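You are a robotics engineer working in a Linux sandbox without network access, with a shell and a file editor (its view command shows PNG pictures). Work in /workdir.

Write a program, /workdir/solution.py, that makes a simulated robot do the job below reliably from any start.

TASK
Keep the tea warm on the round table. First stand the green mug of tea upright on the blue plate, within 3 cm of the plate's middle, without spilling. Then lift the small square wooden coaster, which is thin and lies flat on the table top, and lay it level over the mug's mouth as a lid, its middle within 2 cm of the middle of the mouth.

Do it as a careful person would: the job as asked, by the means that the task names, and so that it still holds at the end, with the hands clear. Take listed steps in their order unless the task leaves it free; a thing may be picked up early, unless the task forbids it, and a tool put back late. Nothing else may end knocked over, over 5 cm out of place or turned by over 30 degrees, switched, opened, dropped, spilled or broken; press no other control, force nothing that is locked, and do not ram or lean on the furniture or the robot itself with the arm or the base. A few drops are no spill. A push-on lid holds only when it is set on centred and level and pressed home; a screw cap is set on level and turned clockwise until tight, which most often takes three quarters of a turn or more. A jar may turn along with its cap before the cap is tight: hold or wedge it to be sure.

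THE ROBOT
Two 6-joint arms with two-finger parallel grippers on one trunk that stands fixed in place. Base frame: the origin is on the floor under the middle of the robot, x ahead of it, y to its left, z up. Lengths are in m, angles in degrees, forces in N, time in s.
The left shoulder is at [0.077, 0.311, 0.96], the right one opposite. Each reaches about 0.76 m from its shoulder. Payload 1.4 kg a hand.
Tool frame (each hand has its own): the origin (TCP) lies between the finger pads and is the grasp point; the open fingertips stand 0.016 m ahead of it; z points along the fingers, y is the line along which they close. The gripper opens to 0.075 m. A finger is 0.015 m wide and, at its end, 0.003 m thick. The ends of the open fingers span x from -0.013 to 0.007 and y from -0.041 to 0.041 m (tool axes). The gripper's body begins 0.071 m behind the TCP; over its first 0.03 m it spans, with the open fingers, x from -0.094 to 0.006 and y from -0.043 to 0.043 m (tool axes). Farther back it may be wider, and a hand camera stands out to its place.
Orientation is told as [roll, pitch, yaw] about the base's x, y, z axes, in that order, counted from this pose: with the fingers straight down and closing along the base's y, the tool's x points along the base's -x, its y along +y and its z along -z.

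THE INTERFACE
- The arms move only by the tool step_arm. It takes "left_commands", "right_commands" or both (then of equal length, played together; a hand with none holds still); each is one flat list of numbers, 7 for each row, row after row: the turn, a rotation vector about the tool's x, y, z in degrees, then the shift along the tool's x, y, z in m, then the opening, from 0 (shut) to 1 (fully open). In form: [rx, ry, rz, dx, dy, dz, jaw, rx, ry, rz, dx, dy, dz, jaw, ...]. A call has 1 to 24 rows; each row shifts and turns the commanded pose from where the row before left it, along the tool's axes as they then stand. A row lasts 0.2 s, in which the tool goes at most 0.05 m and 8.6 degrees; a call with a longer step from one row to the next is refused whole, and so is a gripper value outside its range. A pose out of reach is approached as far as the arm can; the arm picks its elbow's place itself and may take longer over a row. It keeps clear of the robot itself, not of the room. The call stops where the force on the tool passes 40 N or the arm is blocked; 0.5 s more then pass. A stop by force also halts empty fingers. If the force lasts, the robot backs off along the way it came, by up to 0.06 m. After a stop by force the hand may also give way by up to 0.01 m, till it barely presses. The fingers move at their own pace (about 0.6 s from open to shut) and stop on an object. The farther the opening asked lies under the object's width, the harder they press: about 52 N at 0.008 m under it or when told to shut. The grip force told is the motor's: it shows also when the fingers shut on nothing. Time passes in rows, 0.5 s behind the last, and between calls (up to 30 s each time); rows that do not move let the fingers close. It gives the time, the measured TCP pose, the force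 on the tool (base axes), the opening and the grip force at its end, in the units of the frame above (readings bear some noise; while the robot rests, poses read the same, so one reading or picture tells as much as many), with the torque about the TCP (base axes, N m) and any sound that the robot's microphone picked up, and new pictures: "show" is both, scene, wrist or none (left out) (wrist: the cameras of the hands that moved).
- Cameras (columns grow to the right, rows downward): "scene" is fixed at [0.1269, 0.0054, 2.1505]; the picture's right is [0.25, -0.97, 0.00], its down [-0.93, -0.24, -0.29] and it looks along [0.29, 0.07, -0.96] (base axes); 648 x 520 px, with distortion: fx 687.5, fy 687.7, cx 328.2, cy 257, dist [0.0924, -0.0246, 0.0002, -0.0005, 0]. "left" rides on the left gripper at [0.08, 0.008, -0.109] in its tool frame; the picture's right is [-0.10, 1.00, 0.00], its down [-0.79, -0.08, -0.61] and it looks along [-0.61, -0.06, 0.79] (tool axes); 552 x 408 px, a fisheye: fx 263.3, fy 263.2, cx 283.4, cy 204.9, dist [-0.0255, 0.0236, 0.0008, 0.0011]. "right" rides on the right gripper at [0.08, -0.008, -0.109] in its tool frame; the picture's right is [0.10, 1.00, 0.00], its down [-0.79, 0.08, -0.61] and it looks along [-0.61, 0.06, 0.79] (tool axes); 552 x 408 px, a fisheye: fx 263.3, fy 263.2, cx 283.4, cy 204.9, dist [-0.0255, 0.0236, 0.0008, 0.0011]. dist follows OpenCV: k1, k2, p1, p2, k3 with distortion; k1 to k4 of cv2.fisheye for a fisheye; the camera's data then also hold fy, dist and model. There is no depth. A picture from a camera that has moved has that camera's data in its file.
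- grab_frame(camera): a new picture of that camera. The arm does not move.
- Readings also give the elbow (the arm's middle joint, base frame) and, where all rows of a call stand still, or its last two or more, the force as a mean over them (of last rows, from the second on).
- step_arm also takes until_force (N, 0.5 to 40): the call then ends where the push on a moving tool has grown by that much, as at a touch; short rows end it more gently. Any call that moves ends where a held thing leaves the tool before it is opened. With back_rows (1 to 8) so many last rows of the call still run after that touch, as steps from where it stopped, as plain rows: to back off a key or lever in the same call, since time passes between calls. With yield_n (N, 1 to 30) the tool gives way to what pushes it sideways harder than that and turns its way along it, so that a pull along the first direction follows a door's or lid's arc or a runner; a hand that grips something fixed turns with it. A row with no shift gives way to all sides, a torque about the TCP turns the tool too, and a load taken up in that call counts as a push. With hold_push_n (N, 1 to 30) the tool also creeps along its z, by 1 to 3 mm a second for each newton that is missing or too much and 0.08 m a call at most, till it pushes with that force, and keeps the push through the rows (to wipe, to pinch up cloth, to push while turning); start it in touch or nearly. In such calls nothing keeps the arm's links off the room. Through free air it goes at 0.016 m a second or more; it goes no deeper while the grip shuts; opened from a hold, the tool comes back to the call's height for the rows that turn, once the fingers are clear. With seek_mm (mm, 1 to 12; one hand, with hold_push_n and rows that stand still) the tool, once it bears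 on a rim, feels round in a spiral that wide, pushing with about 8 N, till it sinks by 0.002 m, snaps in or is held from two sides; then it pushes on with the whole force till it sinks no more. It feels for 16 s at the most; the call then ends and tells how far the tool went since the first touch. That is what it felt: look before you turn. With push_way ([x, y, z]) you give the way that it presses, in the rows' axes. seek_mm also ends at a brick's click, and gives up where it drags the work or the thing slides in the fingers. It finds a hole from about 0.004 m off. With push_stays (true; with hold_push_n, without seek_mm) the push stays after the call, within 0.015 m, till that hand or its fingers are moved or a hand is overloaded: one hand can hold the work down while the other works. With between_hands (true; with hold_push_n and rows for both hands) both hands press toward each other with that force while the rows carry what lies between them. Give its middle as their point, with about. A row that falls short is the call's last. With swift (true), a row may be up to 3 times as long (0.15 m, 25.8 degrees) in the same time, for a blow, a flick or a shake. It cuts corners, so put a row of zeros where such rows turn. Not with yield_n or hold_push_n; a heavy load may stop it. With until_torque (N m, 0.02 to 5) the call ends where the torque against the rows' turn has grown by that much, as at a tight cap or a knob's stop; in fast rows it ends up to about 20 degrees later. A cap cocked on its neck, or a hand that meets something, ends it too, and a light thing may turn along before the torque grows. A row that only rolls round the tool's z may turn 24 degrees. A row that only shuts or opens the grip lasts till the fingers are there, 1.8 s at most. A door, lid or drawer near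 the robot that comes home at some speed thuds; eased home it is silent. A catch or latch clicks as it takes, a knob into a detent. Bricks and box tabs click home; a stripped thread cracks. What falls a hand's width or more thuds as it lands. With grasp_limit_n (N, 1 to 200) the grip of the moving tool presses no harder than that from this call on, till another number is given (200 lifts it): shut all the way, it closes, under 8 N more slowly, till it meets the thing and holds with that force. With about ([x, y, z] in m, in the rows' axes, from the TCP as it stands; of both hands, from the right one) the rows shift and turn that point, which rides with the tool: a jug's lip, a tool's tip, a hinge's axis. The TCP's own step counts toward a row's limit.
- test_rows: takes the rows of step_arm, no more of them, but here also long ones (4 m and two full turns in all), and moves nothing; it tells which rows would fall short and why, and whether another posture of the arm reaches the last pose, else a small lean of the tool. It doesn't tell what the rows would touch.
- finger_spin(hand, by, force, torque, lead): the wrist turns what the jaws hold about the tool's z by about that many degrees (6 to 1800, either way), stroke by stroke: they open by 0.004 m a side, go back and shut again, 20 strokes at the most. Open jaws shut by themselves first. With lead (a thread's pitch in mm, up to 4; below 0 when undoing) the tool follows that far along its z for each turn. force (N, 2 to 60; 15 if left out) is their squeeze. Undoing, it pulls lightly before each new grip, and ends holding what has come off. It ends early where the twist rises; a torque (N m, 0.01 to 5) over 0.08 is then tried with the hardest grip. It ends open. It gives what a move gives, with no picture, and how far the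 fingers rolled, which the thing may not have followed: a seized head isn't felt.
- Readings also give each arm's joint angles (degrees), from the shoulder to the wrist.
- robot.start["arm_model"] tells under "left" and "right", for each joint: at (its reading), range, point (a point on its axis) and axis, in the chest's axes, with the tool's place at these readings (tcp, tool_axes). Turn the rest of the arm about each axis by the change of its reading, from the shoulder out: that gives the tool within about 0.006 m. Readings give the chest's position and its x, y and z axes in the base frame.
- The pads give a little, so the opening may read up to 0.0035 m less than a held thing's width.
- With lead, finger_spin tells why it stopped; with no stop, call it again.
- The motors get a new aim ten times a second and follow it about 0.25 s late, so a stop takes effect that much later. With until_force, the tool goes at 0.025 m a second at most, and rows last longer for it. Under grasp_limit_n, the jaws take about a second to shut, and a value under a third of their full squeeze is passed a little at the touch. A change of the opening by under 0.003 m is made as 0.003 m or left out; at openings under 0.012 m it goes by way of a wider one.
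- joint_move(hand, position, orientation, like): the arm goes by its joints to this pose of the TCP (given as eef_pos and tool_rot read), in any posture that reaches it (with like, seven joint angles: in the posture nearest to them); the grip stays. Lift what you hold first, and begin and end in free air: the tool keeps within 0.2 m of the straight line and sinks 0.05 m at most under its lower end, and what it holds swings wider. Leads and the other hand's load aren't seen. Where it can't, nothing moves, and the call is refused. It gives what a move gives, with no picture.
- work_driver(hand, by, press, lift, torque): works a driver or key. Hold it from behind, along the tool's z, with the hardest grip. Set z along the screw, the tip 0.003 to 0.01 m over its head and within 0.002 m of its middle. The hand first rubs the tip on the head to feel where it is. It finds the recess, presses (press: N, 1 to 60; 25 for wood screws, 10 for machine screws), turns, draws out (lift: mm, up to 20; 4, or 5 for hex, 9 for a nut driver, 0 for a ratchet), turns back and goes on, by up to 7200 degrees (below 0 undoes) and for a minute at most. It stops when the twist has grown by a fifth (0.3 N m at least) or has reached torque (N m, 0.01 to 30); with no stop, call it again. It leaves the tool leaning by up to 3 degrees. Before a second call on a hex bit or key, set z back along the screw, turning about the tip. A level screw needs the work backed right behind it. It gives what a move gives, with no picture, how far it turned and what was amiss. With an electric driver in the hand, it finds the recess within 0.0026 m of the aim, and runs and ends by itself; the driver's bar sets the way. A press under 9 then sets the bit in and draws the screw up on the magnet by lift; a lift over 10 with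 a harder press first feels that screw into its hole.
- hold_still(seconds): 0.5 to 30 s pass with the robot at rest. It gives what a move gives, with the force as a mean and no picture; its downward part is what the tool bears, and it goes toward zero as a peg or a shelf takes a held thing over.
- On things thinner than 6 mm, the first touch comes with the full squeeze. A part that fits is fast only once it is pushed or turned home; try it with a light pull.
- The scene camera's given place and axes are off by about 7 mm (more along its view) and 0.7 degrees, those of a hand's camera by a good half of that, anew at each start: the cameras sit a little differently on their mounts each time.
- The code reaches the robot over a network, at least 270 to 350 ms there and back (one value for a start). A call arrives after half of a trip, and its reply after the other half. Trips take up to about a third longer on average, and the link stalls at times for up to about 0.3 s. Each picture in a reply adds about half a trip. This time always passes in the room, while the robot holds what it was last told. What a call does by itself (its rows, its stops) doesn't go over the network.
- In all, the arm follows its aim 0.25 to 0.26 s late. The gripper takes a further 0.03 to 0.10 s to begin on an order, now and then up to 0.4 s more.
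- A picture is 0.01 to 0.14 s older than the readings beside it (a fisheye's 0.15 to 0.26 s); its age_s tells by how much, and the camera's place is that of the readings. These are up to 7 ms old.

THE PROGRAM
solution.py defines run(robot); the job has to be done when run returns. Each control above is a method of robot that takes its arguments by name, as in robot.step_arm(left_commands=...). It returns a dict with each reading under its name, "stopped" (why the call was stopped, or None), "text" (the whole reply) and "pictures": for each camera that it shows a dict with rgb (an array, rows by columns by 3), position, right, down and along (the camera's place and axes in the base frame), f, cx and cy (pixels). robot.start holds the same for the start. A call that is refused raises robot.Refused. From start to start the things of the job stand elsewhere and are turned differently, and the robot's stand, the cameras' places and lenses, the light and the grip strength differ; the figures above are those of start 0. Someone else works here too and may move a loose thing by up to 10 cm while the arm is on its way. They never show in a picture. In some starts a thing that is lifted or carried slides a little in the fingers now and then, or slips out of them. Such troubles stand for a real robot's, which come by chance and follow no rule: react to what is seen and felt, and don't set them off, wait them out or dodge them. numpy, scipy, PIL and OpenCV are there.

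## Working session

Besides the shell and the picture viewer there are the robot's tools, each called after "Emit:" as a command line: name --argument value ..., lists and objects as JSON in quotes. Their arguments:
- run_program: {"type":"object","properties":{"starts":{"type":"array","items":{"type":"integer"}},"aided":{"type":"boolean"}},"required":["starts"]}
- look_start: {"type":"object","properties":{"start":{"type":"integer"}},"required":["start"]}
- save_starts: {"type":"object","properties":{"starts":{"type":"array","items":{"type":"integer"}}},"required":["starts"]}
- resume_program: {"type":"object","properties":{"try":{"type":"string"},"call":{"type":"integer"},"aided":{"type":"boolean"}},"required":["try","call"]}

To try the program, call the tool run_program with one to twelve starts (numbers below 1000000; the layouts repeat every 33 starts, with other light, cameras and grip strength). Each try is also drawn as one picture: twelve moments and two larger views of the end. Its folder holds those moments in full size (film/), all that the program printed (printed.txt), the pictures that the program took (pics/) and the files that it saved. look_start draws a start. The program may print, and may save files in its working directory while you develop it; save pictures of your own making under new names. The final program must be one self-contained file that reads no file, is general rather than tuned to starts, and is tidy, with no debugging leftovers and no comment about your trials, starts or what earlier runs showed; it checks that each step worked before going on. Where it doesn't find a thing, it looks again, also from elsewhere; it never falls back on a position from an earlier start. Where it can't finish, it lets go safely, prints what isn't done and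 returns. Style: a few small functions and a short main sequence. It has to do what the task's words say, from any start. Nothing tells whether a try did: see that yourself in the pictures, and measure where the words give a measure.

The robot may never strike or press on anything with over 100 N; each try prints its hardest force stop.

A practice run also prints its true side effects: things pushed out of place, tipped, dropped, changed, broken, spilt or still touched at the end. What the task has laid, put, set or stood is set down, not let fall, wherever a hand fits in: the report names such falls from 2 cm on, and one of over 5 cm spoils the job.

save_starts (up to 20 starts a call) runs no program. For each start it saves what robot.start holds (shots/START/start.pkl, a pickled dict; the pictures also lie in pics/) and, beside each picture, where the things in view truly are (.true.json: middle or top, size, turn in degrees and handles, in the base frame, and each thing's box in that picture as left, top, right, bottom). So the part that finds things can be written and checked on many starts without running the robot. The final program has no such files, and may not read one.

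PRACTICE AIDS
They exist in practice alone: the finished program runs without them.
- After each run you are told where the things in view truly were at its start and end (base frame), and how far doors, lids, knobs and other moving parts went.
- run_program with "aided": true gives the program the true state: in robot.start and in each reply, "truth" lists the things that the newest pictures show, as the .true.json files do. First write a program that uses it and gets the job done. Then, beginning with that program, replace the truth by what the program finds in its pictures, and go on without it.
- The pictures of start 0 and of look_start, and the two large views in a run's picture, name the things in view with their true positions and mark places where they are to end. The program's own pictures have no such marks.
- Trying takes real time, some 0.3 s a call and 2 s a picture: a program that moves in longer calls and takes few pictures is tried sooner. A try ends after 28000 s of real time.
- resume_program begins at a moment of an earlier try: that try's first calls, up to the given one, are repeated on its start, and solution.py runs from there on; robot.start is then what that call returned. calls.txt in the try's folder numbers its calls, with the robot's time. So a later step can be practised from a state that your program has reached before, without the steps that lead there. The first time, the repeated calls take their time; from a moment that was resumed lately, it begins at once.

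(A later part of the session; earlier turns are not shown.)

```bash
cd /workdir && ls && wc -l src/*.py dev/hooks.py && cat src/a_head.py src/b_vision.py
```

```text
__pycache__
build.sh
dev
old
pics
runs
shots
solution.py
src
start0
  101 src/a_head.py
  227 src/b_vision.py
  184 src/c_hand.py
  159 src/d_scene.py
  174 src/e_plan.py
  236 src/f_steps.py
  140 dev/hooks.py
 1221 total
"""Stand the mug of tea on the plate, then lay the coaster on it as a lid.

Both things are wider than the gripper opens. The mug is pinched by its wall, above the tea.
The coaster is slid part way over the table's edge and pinched by its faces.
The arms' readings are only rough, so every approach is steered by fitting the outlines of the
things to the pictures. Units are m, rad and N; a thing's origin is the middle of its underside.
"""
from contextlib import suppress

import cv2
import numpy as np
from scipy.spatial.transform import Rotation

X, Y, Z = np.eye(3)
DEG = np.pi / 180

TABLE_TOP, TABLE_RADIUS, TABLE_SLAB, INLAY_RADIUS = 0.78, 0.589, 0.03, 0.502
TRAY_RADIUS, TRAY_HEIGHT = 0.21, 0.16
PLATE_RADIUS, PLATE_RIM, PLATE_FLOOR = 0.0997, 0.0195, 0.006
MUG_RADIUS, MUG_FOOT, MOUTH_RADIUS, MUG_HEIGHT, TEA_LEVEL, MUG_WEIGHT = 0.04, 0.038, 0.036, 0.092, 0.049, 3.6
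HANDLE = np.array([[54, 0, 72], [64, 0, 72], [70, 0, 62], [70, 0, 48], [66, 0, 36], [56, 0, 28]]) / 1000
COASTER_HALF, COASTER_THICK = 0.0475, 0.0055
OPEN_FINGER = np.array([[-47.2, 37.5, -45], [-27.8, 37.5, -15], [-5.2, 37.5, 16], [7, 38.5, 18], [7, 41.9, 2],
                        [7, 44.3, -12], [7, 49.6, -25], [7, 55.1, -38], [7, 60.1, -50]]) / 1000


class Setback(Exception):
    """A step did not work out; the hands withdraw and the job goes on from a new look."""


# ---------------------------------------------------------------- geometry

class Pose:
    """A position p and a rotation matrix R, or a whole array of them."""

    def __init__(self, p, R=np.eye(3)):
        shape = np.broadcast_shapes(np.shape(p)[:-1], np.shape(R)[:-2])
        self.p, self.R = np.broadcast_to(p, (*shape, 3)), np.broadcast_to(R, (*shape, 3, 3))

    def __getitem__(self, index):
        return Pose(self.p[index], self.R[index])

    def __add__(self, shift):
        return Pose(self.p + shift, self.R)

    def __matmul__(self, inner):
        return Pose(self.place(inner.p), self.R @ inner.R)

    def place(self, points):
        return self.p + np.einsum('...ij,...j->...i', self.R, points)

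    def each(self):
        """With a further axis, to be paired with each of a list of points or poses."""
        return Pose(self.p[..., None, :], self.R[..., None, :, :])

    def inverse(self):
        return Pose(-np.einsum('...ji,...j->...i', self.R, self.p), np.swapaxes(self.R, -1, -2))


def vector(*parts):
    return np.stack(np.broadcast_arrays(*parts), -1)


def turn(axis, angle=1.0):
    rotvec = np.multiply.outer(angle, axis)
    return Rotation.from_rotvec(rotvec.reshape(-1, 3)).as_matrix().reshape(*rotvec.shape, 3)


def rotvec(R):
    return Rotation.from_matrix(np.array(R)).as_rotvec()


def attitude(heading, dip, roll=0.0):
    """Tool axes for fingers that point this way; with no roll the camera hangs under them."""
    return turn(Z, heading) @ turn(Y, dip + np.pi / 2) @ turn(Z, roll)


def level(angle):
    return vector(np.cos(angle), np.sin(angle), 0)


def bearing(offset):
    return np.arctan2(offset[..., 1], offset[..., 0])


def span(offset):
    return np.hypot(offset[..., 0], offset[..., 1])


def circle(radius, count):
    return radius * level(np.arange(count) * 2 * np.pi / count)


def ramp(value, zero, one):
    return np.clip((value - zero) / (one - zero), 0, 1)


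def peak(scores):
    return np.unravel_index(np.argmax(scores), np.shape(scores))


# ---------------------------------------------------------------- seeing

SHAPE_DOUBT = 0.0006


class View:
    """A picture with its lens, its camera's pose, and how well each pixel's colour suits each thing."""

    def __init__(self, picture):
        self.lens = picture
        u, _, v = np.linalg.svd(np.array([picture['right'], picture['down'], picture['along']], float).T)
        self.pose = Pose(np.array(picture['position'], float), u @ v)
        self.rgb = cv2.GaussianBlur(np.float32(picture['rgb']), (0, 0), 0.6)
        self.clear = cv2.erode(np.float32(self.rgb.sum(-1) > 12), np.ones((3, 3)), borderValue=0)
        r, g, b = self.rgb.transpose(2, 0, 1) / (self.rgb.sum(-1) + 30)
        yellow = self.rgb[..., 1] - self.rgb[..., 2]
        yellow = yellow / max(np.percentile(yellow, 93), 20)
        self.colour = {
            'table': ramp(r - b, 0.04, 0.16),
            'plate': ramp(b - np.maximum(r, g), 0.04, 0.14),
            'mug': ramp(g - np.maximum(r, b), -0.02, 0.05) * ramp(g - b, 0.03, 0.09),
            'coaster': ramp(r - g, 0.02, 0.06) * ramp(g - b, 0, 0.04) * ramp(yellow + 3 * (g - b), 1.45, 0.85),
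            'fingers': ramp(np.ptp([r, g, b], axis=0), 0.2, 0.08) * ramp(self.rgb.min(-1), 150, 120)}

    def pixels(self, points):
        lens, d = self.lens, self.lens['dist']
        x, y, z = np.moveaxis((points - self.pose.p) @ self.pose.R, -1, 0)
        if lens['model'] == 'fisheye':
            r = np.hypot(x, y) + 1e-12
            angle = np.arctan2(r, z)
            scale = angle * np.polyval([*d[3::-1], 1], angle ** 2) / r
            x, y = x * scale, y * scale
        else:
            x, y = x / z, y / z
            r2 = np.minimum(x * x + y * y, 1.5)
            scale = np.polyval([d[4], d[1], d[0], 1], r2)
            x, y = (x * scale + 2 * d[2] * x * y + d[3] * (r2 + 2 * x * x),
                    y * scale + 2 * d[3] * x * y + d[2] * (r2 + 2 * y * y))
        return vector(lens['f'] * x + lens['cx'], lens['fy'] * y + lens['cy'])

    def cover(self, corners):
        """The part of the picture that a convex body covers, with a border."""
        between = np.linspace(corners, corners[:, None], 5)
        hull = cv2.convexHull(np.int32(self.pixels(between.reshape(-1, 3))))
        return cv2.polylines(cv2.fillConvexPoly(np.zeros_like(self.clear), hull, 1), [hull], True, 1, 5)


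def sample(image, pixels):
    return cv2.remap(image, np.float32(pixels), None, cv2.INTER_LINEAR)


def hoop(radius, height, count):
    """Points round a circle and the steps from one to the next, anticlockwise."""
    points = circle(radius, count)
    return points + Z * height, np.cross(Z, points) * 2 * np.pi / count


def silhouette(foot, head, eye, cuts=1):
    """Outline of the convex body between two level polygons, as seen from eye."""
    side = np.roll(foot, -1, 0) - foot
    facing = np.einsum('ij,ij->i', np.cross(side, head - foot), eye - foot) > 0
    points, steps = [], []
    for corners, face_seen in ((head, eye[2] > head[0, 2]), (foot, eye[2] < foot[0, 2])):
        step = (np.roll(corners, -1, 0) - corners) / cuts
        sense = np.where(facing != (corners is head), 1, -1)[:, None]
        for k in range(cuts):
            points.append((corners + step * (k + 0.5))[facing != face_seen])
            steps.append((step * sense)[facing != face_seen])
    for i in np.flatnonzero(facing != np.roll(facing, 1)):
        count = int(np.linalg.norm(head[i] - foot[i]) / 0.005) + 1
        step = (head[i] - foot[i]) / count
        points.append(foot[i] + step * (np.arange(count)[:, None] + 0.5))
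        steps.append(np.tile(-step if facing[i] else step, (count, 1)))
    return np.vstack(points), np.vstack(steps)


def body(name):
    """The polygons at the foot and at the head of a thing."""
    if name == 'table':
        return circle(TABLE_RADIUS, 480) - Z * TABLE_SLAB, circle(TABLE_RADIUS, 480) - Z * 0.001
    if name == 'mug':
        return circle(MUG_FOOT, 64) + Z * 0.002, circle(MUG_RADIUS, 64) + Z * (MUG_HEIGHT - 0.001)
    square = COASTER_HALF * np.array([[1, 1, 0], [-1, 1, 0], [-1, -1, 0], [1, -1, 0]])
    return square, square + Z * COASTER_THICK


def outlines(name, eye):
    """The lines of a thing that show from eye, in its own frame: (kind, points, steps)."""
    if name == 'table':
        inlay, steps = hoop(INLAY_RADIUS, 0, 480)
        plain = span(inlay - eye) < 5 * eye[2]
        edge, along = silhouette(*body(name), eye)
        rays = np.linspace(eye, edge, 20)
        free = ((span(rays) > TRAY_RADIUS) | (rays[..., 2] > TRAY_HEIGHT)).all(0)
        return [('edge', edge[free], along[free])] + [('stripe', inlay[plain], steps[plain])] * int(plain.any())
    if name == 'plate':
        return [('edge', *hoop(PLATE_RADIUS, PLATE_RIM, 100))] * int(eye[2] > PLATE_RIM + 0.015)
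    if name == 'mug':
        mouth, steps = hoop(MOUTH_RADIUS, MUG_HEIGHT, 48)
        return ([('edge', mouth, -steps)] * int(eye[2] > MUG_HEIGHT + 0.02)
                + [('edge', *silhouette(*body(name), eye))] * int(eye[2] < 0.5))
    if name == 'coaster':
        return [('edge', *silhouette(*body(name), eye, 20))]
    lines = [np.vstack(np.linspace(side[:-1], side[1:], 6, endpoint=False, axis=1))
             for side in (OPEN_FINGER[::-1], OPEN_FINGER * [1, -1, 1])]
    return [('edge', (line[1:] + line[:-1]) / 2, np.diff(line, axis=0)) for line in lines]


def nearest_edges(view, name, kind, pixels, normals, reach):
    """For each outline point: how far along its normal the picture has that line, and how surely."""
    offsets = np.arange(-reach - 3, reach + 3.1, 0.5)
    track = pixels[:, None] + normals[:, None] * offsets[:, None]
    rgb, own, clear, mug = (sample(image, track) for image in (view.rgb, view.colour[name], view.clear, view.colour['mug']))
    clear *= (mug < 0.5) | (name == 'mug')

    def at(values, k):
        return values[:, 6 + k:len(offsets) - 6 + k]

    if kind == 'stripe':
        pale = rgb[..., 1] + rgb[..., 2]
        score = 1.5 * (at(pale, 0) - np.maximum(at(pale, -6), at(pale, 6))) * at(own, -6) * at(own, 6)
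    else:
        darker = ramp(at(rgb[..., 0], 4) / (at(rgb[..., 0], -4) + 1), 1.1, 1.4) * (name == 'coaster')
        score = np.linalg.norm(at(rgb, -2) - at(rgb, 2), axis=-1) * (at(own, -4) - at(own, 4) * (1 - darker))
    seen = at(clear, -5) * at(clear, 5) > 0.9
    score = np.maximum(score, 0) * seen
    offsets = offsets[6:-6]
    best = np.argmax(score * np.exp(-0.5 * (offsets / reach) ** 2), axis=1)
    inner = np.clip(best, 1, len(offsets) - 2)
    a, b, c = (score[np.arange(len(best)), inner + k] for k in (-1, 0, 1))
    found = offsets[inner] + 0.25 * np.clip((c - a) / np.maximum(2 * b - a - c, 1e-6), -2, 2)
    return found, ramp(b, 6, 20) * (best == inner), seen[:, len(offsets) // 2]


def match(view, name, pose, reach):
    """Outline points of a thing, their pull on the picture (per m), misses, weights and shares in view.

    Pull and miss are in pixels, or in a coarser unit for what is so near that its shape is the greater doubt.
    """
    rows = [np.zeros((0, 9))]
    for kind, points, steps in outlines(name, pose.inverse().place(view.pose.p)):
        points, steps = pose.place(points), steps @ pose.R.T
        pixels = view.pixels(points)
        along = (view.pixels(points + steps * 0.01) - pixels) * 100
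        length = np.linalg.norm(along, axis=1) + 1e-9
        normals = along[:, ::-1] * [-1, 1] / length[:, None]
        pull = ((view.pixels(points + 1e-5 * np.eye(3)[:, None]) - pixels) * normals).sum(-1).T / 1e-5
        unit = np.hypot(1, SHAPE_DOUBT * (name != 'fingers') * np.linalg.norm(pull, axis=1, keepdims=True))
        miss, sure, seen = nearest_edges(view, name, kind, pixels, normals * unit, reach)
        share = np.minimum(length / 4, 1) * (np.linalg.norm(points - view.pose.p, axis=1) > 0.04)
        rows.append(np.column_stack([points, pull / unit, miss, sure * share, seen * share]))
    rows = np.vstack(rows)
    return rows[:, :3], rows[:, 3:6], rows[:, 6], rows[:, 7], rows[:, 8]


def nudged(pose, change, pivot):
    return Pose(pivot + change[:3], turn(change[3:])) @ (pose + -pivot)


def doubt(across=0.0, up=0.0, tilt=0.0, twist=0.0):
    """How far a pose may be off, in m and degrees."""
    return np.array([across, across, up, tilt * DEG, tilt * DEG, twist * DEG])


def fit(view, poses, doubts, reaches, pivot=None):
    """Move things and camera (which turns about pivot) until the outlines lie on the picture's edges.

    doubts names the things to be used, and 'camera' if it may move; reaches are in pixels, one a round.
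    Returns the new poses and each thing's support: how many outline points agree, and how many are in view.
    """
    names = [name for name in doubts if name != 'camera']
    poses, given = {name: poses[name] for name in names}, view.pose
    spread = np.concatenate([doubts.get(name, doubt()) for name in ['camera'] + names])
    pivot = view.pose.p if pivot is None else pivot
    moved = np.zeros(len(spread))
    for reach in reaches:
        matches = [match(view, name, poses[name], reach) for name in names]
        blocks = []
        for i, (name, (points, pull, *_)) in enumerate(zip(names, matches), 1):
            block = np.zeros((len(points), len(spread)))
            block[:, :6] = -np.hstack([pull, np.cross(points - pivot, pull)])
            block[:, 6 * i:6 * i + 6] = np.hstack([pull, np.cross(points - poses[name].p, pull)])
            blocks.append(block * spread)
        slope = np.vstack(blocks)
        miss, weight = (np.concatenate([m[k] for m in matches]) for k in (2, 3))
        step, blur = np.zeros(len(spread)), max(reach / 4, 1)
        for scale in np.geomspace(reach, blur, 6):
            trust = weight / (1 + ((miss - slope @ step) / scale) ** 2) ** 2 / (2 * blur) ** 2
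            step = np.linalg.solve((slope.T * trust) @ slope + np.eye(len(spread)), slope.T @ (trust * miss) - moved)
        moved += step
        change = (step * spread).reshape(-1, 6)
        view.pose, pivot = nudged(view.pose, change[0], pivot), pivot + change[0, :3]
        poses = {name: nudged(poses[name], c, poses[name].p) for name, c in zip(names, change[1:])}
    poses['camera'], view.pose = view.pose, given
    agree = [m[3][abs(m[2] - block @ step) < 1.5].sum() for m, block in zip(matches, blocks)]
    return poses, {name: (a, m[4].sum()) for name, a, m in zip(names, agree, matches)}


def search(view, name, height, allowed):
    """The pose, standing at this height, where the picture looks most like the thing."""
    cell = 0.0025
    places = vector(*np.mgrid[0.15:1.4:cell, -0.75:0.75:cell], height)
    size, lift, band = {'table': (TABLE_RADIUS, 0, 0.02),
                        'plate': (PLATE_RADIUS, PLATE_RIM, 0.015),
                        'mug': (MOUTH_RADIUS, MUG_HEIGHT, -0.006),
                        'coaster': (COASTER_HALF, COASTER_THICK, 0.012)}[name]
    image = sample(view.colour[name] - 0.5, view.pixels(places + Z * lift))
    half = int((size + 0.04) / cell)
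    grid = vector(*np.mgrid[-half:half + 1, -half:half + 1], 0) * cell
    spins, scores = turn(Z, np.arange(0, 90, 6 if name == 'coaster' else 90) * DEG), []
    for spin in spins:
        outside = ((abs(grid @ spin).max(-1) if name == 'coaster' else span(grid)) - size) / band
        inner, outer = (outside > -1) & (outside <= 0), (outside > 0) & (outside < 1)
        scores.append(cv2.filter2D(image, -1, inner / inner.sum() - outer / outer.sum(), borderType=cv2.BORDER_CONSTANT))
    spin, *place = peak(np.where(allowed(places), scores, -1))
    return Pose(places[tuple(place)], spins[spin])


def with_handle(view, mug):
    """The mug's pose with its x axis toward the handle; what lies in front of the wall tells nothing."""
    poses = Pose(mug.p, turn(Z, np.arange(0, 360, 3) * DEG))
    pixels = view.pixels(poses.each().place(HANDLE))
    unseen = sample(view.cover(mug.place(np.vstack(body('mug')))), pixels)
    green = ((sample(view.colour['mug'], pixels) - 0.3) * (1 - unseen)).sum(1)
    return poses[np.argmax(np.roll(green, 1) + green + np.roll(green, -1))]
```

```bash
cd /workdir && cat src/c_hand.py src/d_scene.py
```

```text
# ---------------------------------------------------------------- the arms

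LINKS = (((0, 0, 0), Z), ((0.02, 0, 0), Y), ((0, 0, 0.264), Y), ((0.245, 0, 0.06), Y), ((0, 0, 0.074), -X), ((0, 0, 0), Z))
WRIST_TO_TCP = np.array([0.044, 0, 0.1663])
LOW, HIGH = np.array([[-140, -88, -88, 2, -88, -118], [140, 118, 85, 178, 88, 118]]) * DEG
STIFFNESS, FRICTION = np.array([80, 80, 62, 11, 10, 10]), np.array([0.15, 0.85, 0.42, 0.32, 0.25, 0.2]) * DEG
DROOP, WRIST_SPARE = np.array([[0, 0.3, 0, 0.2, 0, 0], [0, 0, 0, 5, 0, 0]]) * DEG
FULL_OPENING, GRIP_OPENING = 0.075, 0.04
FINGER_END, FINGER_WIDTH = np.array([0.007, 0, 0.017]), 0.017


def finger(sign, opening):
    """Corners of a finger in tool axes: four at its tip, then four at its root."""
    return np.array([[x, sign * (opening / 2 + y), z]
                     for z, back, thick in ((0.017, -0.01, 0.003), (-0.062, -0.078, 0.028))
                     for x in (0.007, back) for y in (0, thick)])


def hull(opening):
    """Balls that stand for the hand: middles in tool axes, radii, and the gap that each should keep."""
    fingers = np.array([finger(sign, opening) for sign in (1, -1)])
    rows = [[*corner, 0, 0.007 + 0.013 * part]
            for part in (0, 0.25, 0.6, 1) for corner in (fingers[:, 1:4:2] * (1 - part) + fingers[:, 5::2] * part).reshape(-1, 3)]
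    rows += [[x, y, -0.086, 0.015, 0.02] for x in (-0.08, -0.008) for y in (-0.03, 0.03)]
    rows += [[-0.044, 0, z, 0.04, 0.02] for z in (-0.12, -0.17)] + [[0.08, 0, -0.115, 0.025, 0.02]]
    rows = np.array(rows)
    return rows[:, :3], rows[:, 3], rows[:, 4]


class Hand:
    """One arm. Its goals are true poses; error is how these differ from what the motors read."""

    def __init__(self, robot, side):
        self.robot, self.side, self.reply = robot, side, robot.start
        self.outward = 1 if side == 'left' else -1
        self.base = np.array(robot.start['chest position']) + [0.06, 0.3 * self.outward, 0]
        self.mount = self.reading.inverse() @ View(robot.start['pictures'][side]).pose
        self.error = Pose(np.zeros(3))
        self.aim, self.trim = self.joints(self.reading)[0], np.zeros(6)
        self.goal, self.opening, self.load = self.reading, FULL_OPENING, 0.0
        self.held = self.grip = self.taken_at = self.way_out = None

    @property
    def reading(self):
        turned = Rotation.from_euler('xyz', self.reply[self.side + '_tool_rot'], degrees=True).as_matrix()
        return Pose(np.array(self.reply[self.side + '_eef_pos']), turned @ np.diag([-1, 1, -1]))

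    @property
    def pose(self):
        return self.true(self.reading)

    @property
    def gap(self):
        return self.reply[self.side + '_opening']

    @property
    def weight(self):
        return MUG_WEIGHT if self.held == 'mug' else 0.0

    def true(self, reading):
        return Pose(reading.p + self.error.p, self.error.R @ reading.R)

    def forward(self, q):
        pose = Pose(self.base)
        for (offset, axis), angle in zip(LINKS, np.moveaxis(q, -1, 0)):
            pose = pose @ Pose(offset, turn(axis, angle))
        return pose @ Pose(WRIST_TO_TCP)

    def joints(self, pose):
        """The joint angles for a pose as it is read, and how much farther the arm could stretch."""
        wrist = pose.place(-WRIST_TO_TCP) - self.base
        azimuth = bearing(wrist)
        axes = turn(Z, -azimuth) @ pose.R
        dip, yaw = np.arctan2(-axes[..., 2, 2], axes[..., 0, 2]), np.arcsin(np.clip(axes[..., 1, 2], -1, 1))
        roll = np.arctan2(axes[..., 1, 0], axes[..., 1, 1])
        out, up = span(wrist) - 0.02 - 0.074 * np.cos(dip), wrist[..., 2] + 0.074 * np.sin(dip)
        upper, fore, kink = 0.264, np.hypot(0.245, 0.06), np.arctan2(0.06, 0.245)
        chord, slope = np.hypot(out, up), np.arctan2(up, out)
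        first, second = (np.arccos(np.clip((a * a + chord ** 2 - b * b) / (2 * a * chord), -1, 1))
                         for a, b in ((upper, fore), (fore, upper)))
        shoulder, forearm = np.pi / 2 - slope - first, second - slope + kink
        return vector(azimuth, shoulder, forearm - shoulder, np.pi / 2 + dip - forearm, yaw, roll), upper + fore - chord

    def ease(self, poses):
        """How far these poses are from the arm's limits: 1 is ample, 0 is at a limit."""
        poses = poses + -self.error.p * [1, 1, 0]
        (q, slack), wrist = self.joints(poses), poses.place(-WRIST_TO_TCP)
        off_trunk = np.maximum(wrist[..., 0] - 0.24, abs(wrist[..., 1]) - 0.32)
        off_limits = np.minimum(q - WRIST_SPARE - LOW, HIGH - q).min(-1)
        return np.minimum(off_limits / (10 * DEG), np.minimum(slack, off_trunk) / 0.025)

    def wanted(self, goal):
        return self.joints(Pose(goal.p - self.error.p, self.error.R.T @ goal.R))[0]

    def bracing(self, q):
        """What the soft joints have to be aimed beyond q to bear the load, or to press if it is below 0."""
        point = self.grip.p if self.held else FINGER_END
        heights = self.forward(q + 1e-4 * np.vstack([np.zeros(6), np.eye(6)])).place(point)[:, 2]
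        return self.load * (heights[1:] - heights[0]) / 1e-4 / STIFFNESS

    def play(self, aims=(), pace=0.03, rest=0, show='none'):
        """Go through these joint angles, at most pace far in a row, then stand still for some rows."""
        rows = []
        for aim in np.clip(np.reshape(aims, (-1, 6)), LOW + 2 * DEG, HIGH - 2 * DEG):
            count = 1
            while True:
                path = self.forward(np.linspace(self.aim, aim, count + 1))
                steps = path[:-1].inverse() @ path[1:]
                turns = rotvec(steps.R) / DEG
                excess = max(np.linalg.norm(steps.p, axis=1).max() / pace, np.linalg.norm(turns, axis=1).max() / (200 * pace))
                if excess <= 1:
                    break
                count = int(count * excess) + 1
            rows += np.hstack([turns, steps.p]).tolist()
            self.aim = aim
        rows = [row + [self.opening / FULL_OPENING] for row in rows + [[0.0] * 6] * rest]
        for first in range(0, len(rows), 24):
            self.reply = self.robot.step_arm(**{self.side + '_commands': sum(rows[first:first + 24], [])}, show=show)
            halt = self.reply['stopped'] or 'out of reach' in self.reply['text'] and 'a pose is out of reach'
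            if halt:
                self.aim_anew()
            if self.held and self.gap < 0.001:
                lost, self.held, self.load = self.held, None, 0.0
                raise Setback(f'the {lost} has left the fingers')
            if halt:
                raise Setback(halt)

    def aim_anew(self):
        """After a halt the commanded pose is not known: set it to the pose that is read."""
        self.aim, self.goal, self.trim = self.joints(self.reading)[0], self.pose, np.zeros(6)
        position, orientation, like = (self.reply[self.side + key] for key in ('_eef_pos', '_tool_rot', '_joint angles'))
        with suppress(self.robot.Refused):
            self.reply = self.robot.joint_move(hand=self.side, position=position, orientation=orientation, like=like)

    def drive(self, goals, pace, learn=True):
        """Go through poses, aiming the soft joints beyond them by what friction and load will take.

        In free air the hand can learn what the joints still fall short by, and make up for it in the next move.
        """
        wanted = self.wanted(goals)
        sense = np.clip(np.diff(wanted, axis=0, prepend=self.joints(self.reading)[0][None]) / (0.3 * DEG), -1, 1)
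        self.goal = goals[-1]
        self.play(wanted + sense * FRICTION - DROOP + self.trim + [self.bracing(q) for q in wanted], pace)
        if learn:
            self.trim = np.clip(self.trim + 0.4 * (wanted[-1] - self.joints(self.reading)[0]), -3 * DEG, 3 * DEG)

    def move(self, goal, pace=0.03, learn=True):
        """Go straight to a pose."""
        step = self.goal.inverse() @ goal
        parts = np.linspace(0, 1, int(np.linalg.norm(step.p) / 0.03) + 2)[1:]
        self.drive(self.goal @ Pose(np.outer(parts, step.p), turn(rotvec(step.R), parts)), pace, learn)

    def bear(self, load):
        """Take up or give off a load where the hand is."""
        self.load = load
        self.move(self.goal, 0.01, learn=False)

    def relax(self):
        """Take the strain out of the joints, so that the hand doesn't spring away when it comes free."""
        self.load, self.trim, self.goal = 0.0, np.zeros(6), self.pose
        self.play([self.joints(self.reading)[0]], 0.01)

    def open(self, opening):
        self.opening = opening
        self.play(rest=4)

    def picture(self):
        self.play(rest=2, show='wrist')
        return View(self.reply['pictures'][self.side])

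    def view(self):
        """A picture placed where the hand is thought to be, the gripper left out."""
        view = self.picture()
        view.pose = self.pose @ self.mount
        housing = np.array([[x, y, z] for x in (-0.094, 0.008) for y in (-0.046, 0.046) for z in (-0.13, -0.062)])
        for corners in (housing, finger(1, self.gap), finger(-1, self.gap)):
            view.clear *= 1 - view.cover(self.pose.place(corners))
        return view

    def seen_at(self, camera):
        true, reading = camera @ self.mount.inverse(), self.reading
        self.error = Pose(true.p - reading.p, true.R @ reading.R.T)


# ---------------------------------------------------------------- the things on the table

NEAR, FAR = (14, 9, 6, 4, 3, 3), (40, 28, 18, 12, 8, 5, 3, 3)
FIRST_PRESS, HARDEST_PRESS = 5.0, 11.0


def shows(support):
    agreeing, in_view = support
    return agreeing > max(8, 0.4 * in_view)


def belies(support):
    agreeing, in_view = support
    return in_view > 12 and agreeing < 0.4 * in_view


class Scene:
    """Where the things stand. The fixed camera sets the frame; the hands are placed in it by their cameras."""

    def __init__(self, robot):
        self.robot, self.hands = robot, [Hand(robot, side) for side in ('left', 'right')]
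        self.things, self.camera, self.lidded, self.press = {}, None, False, FIRST_PRESS

    def __getitem__(self, name):
        return self.things[name]

    @property
    def carrier(self):
        return next((hand for hand in self.hands if hand.held), None)

    @property
    def held(self):
        return self.carrier and self.carrier.held

    @property
    def plated(self):
        return 'mug' in self.things and self.held != 'mug' and span(self['mug'].p - self['plate'].p) < 0.018

    def inset(self, points):
        """How far inside the table's edge."""
        return TABLE_RADIUS - span(points - self['table'].p)

    def view(self):
        view = View(self.robot.grab_frame(camera='scene')['pictures']['scene'])
        view.pose = self.camera or view.pose
        return view

    def find_table(self, view):
        guess = search(view, 'table', TABLE_TOP, lambda places: places[..., 0] > TABLE_RADIUS + 0.15)
        poses, support = fit(view, {'table': guess}, {'camera': doubt(up=0.01), 'table': doubt(0.02)}, (12, 8, 5, 3))
        if not shows(support['table']):
            raise Setback("the table isn't found")
        self.things['table'] = poses['table']
        self.camera = view.pose = poses['camera']

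    def find(self, view, name, near=None):
        """Look for a thing all over the table, or about a place and at its height; True if it is found."""
        def allowed(places):
            if near is not None:
                return span(places - near) < 0.04
            return (self.inset(places) > 0) & (self.inset(places) < TABLE_RADIUS - TRAY_RADIUS)

        guess = search(view, name, TABLE_TOP if near is None else near[2], allowed)
        if name == 'mug' and span(guess.p - self['plate'].p) < PLATE_RADIUS:
            guess += Z * PLATE_FLOOR
        poses, support = fit(view, {name: guess}, {name: doubt(0.01, twist=5 * (name == 'coaster'))}, (6, 4, 3, 3))
        if shows(support[name]):
            self.things[name] = with_handle(view, poses[name]) if name == 'mug' else poses[name]
        return shows(support[name])

    def survey(self):
        """Find all that is not in a hand: with the fixed camera, or else with the hands' cameras."""
        view = self.view()
        if 'table' not in self.things:
            self.find_table(view)
        mouth_hidden = 'mug' in self.things and not self.held and not self.find(view, 'mug')
        self.lidded = mouth_hidden and self.find(view, 'coaster', self['mug'].p + Z * MUG_HEIGHT)
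        for name in ('plate',) if self.lidded else ('plate', 'mug', 'coaster'):
            if name == self.held or self.find(view, name):
                continue
            if not any(self.find(self.look(hand, 'table'), name) for hand in self.hands if not hand.held):
                raise Setback(f"the {name} isn't found")
        if self.lidded:
            self.look(min(self.hands, key=lambda hand: span(hand.pose.p - self['mug'].p)), 'plate', loose='mug')

    def look(self, hand, anchor, loose=None):
        """Find where the hand truly is, counted from the anchor thing; the loose thing is placed anew."""
        view = hand.view()
        if hand.held:
            self.things[hand.held] = hand.pose @ hand.grip
        doubts = {name: doubt(0.003, twist=2 * (name == 'coaster')) for name in self.things if name != hand.held}
        doubts[anchor][:2] = 0
        if loose:
            doubts[loose] = doubt(0.015, twist=8 * (loose == 'coaster'))
        target, screen, clear = loose or anchor, hand.held or self.lidded and 'coaster', view.clear
        if screen and screen != target:
            view.clear = clear * (1 - view.cover(self[screen].place(np.vstack(body(screen)))))
        fits = [fit(view, self.things, {**doubts, 'camera': doubt(0.005, 0.005, 1, 1) * wide}, reaches, hand.pose.p)
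                for wide, reaches in ((1, NEAR), (3, FAR))]
        poses, support = max(fits, key=lambda result: sum(np.sqrt(agreeing) for agreeing, _ in result[1].values()))
        around = sum(agreeing for name, (agreeing, _) in support.items() if name != target or name == 'table')
        if around < 15 or target != 'table' and belies(support[target]):
            raise Setback(f"the {hand.side} hand doesn't see the {target} where it was")
        hand.seen_at(poses['camera'])
        view.pose, view.clear = poses['camera'], clear
        if loose:
            self.things[loose] = poses[loose]
        if hand.held:
            self.check_grip(hand, view)
        return view

    def find_lean(self, hand):
        """A mug that has slipped may lean on the plate's rim: try some slants under its mouth. True if it leans."""
        view, mug = self.look(hand, 'plate'), self['mug']
        mouth = mug.place(Z * MUG_HEIGHT)
        slants = turn(np.cross(Z, level(bearing(mouth - self['plate'].p))), np.array([-12, 0, 12, 24]) * DEG)
        guesses = Pose(mouth + Z * 0.004, slants @ mug.R) @ Pose(-Z * MUG_HEIGHT)
        fits = [fit(view, {'mug': guess}, {'mug': doubt(0.005, 0.005, 5)}, FAR) for guess in guesses]
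        poses, support = max(fits, key=lambda result: result[1]['mug'])
        leans = shows(support['mug']) and span(poses['mug'].R[:, 2]) > 4 * DEG
        if leans:
            self.things['mug'] = poses['mug']
        return leans

    def check_grip(self, hand, view):
        """See how the held thing sits in the fingers now. The hand's own camera has the coaster edge-on."""
        name = hand.held
        self.things[name] = hand.pose @ hand.grip
        view, spread = (view, doubt(0.005, 0.005, 4)) if name == 'mug' else (self.view(), doubt(0.01, twist=8))
        fits = [fit(view, self.things, {name: spread}, reaches) for reaches in (NEAR, FAR)]
        poses, support = max(fits, key=lambda result: result[1][name])
        if shows(support[name]):
            self.things[name] = poses[name]
        elif name == 'coaster':
            self.find(view, name, self[name].p)
        hand.grip = hand.pose.inverse() @ self[name]

    def room(self, points, ignore=()):
        """How far these points are from the nearest obstacle, each taken as an upright cylinder."""
        ignore = {*ignore, self.held, 'handle' if self.held == 'mug' else None}
        posts = {'table': ('table', Z * 0, TABLE_RADIUS),
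                 'tray': ('table', Z * TRAY_HEIGHT, TRAY_RADIUS),
                 'plate': ('plate', Z * PLATE_RIM, PLATE_RADIUS),
                 'mug': ('mug', Z * MUG_HEIGHT, MUG_RADIUS),
                 'handle': ('mug', vector(0.06, 0, 0.077), 0.016),
                 'coaster': ('coaster', Z * COASTER_THICK, COASTER_HALF * np.sqrt(2))}
        tops = [(self[name].place(top), radius)
                for post, (name, top, radius) in posts.items() if name in self.things and post not in ignore]
        gaps = [np.maximum(span(points - top) - radius, points[..., 2] - top[2]) for top, radius in tops]
        return np.min([0.55 - abs(points[..., 1]), *gaps], axis=0)

    def comfort(self, hand, poses, opening=GRIP_OPENING, ignore=()):
        """How well these tool poses suit the arm's joints and the room about the hand: 1 is ample, 0 is none."""
        middles, radii, gaps = hull(opening)
        room = self.room(poses.each().place(middles), ('coaster', *ignore))
        ease = hand.ease(poses)
        return np.minimum(ease, ((room - radii) / gaps).min(-1) + 0.05 * ease)
```

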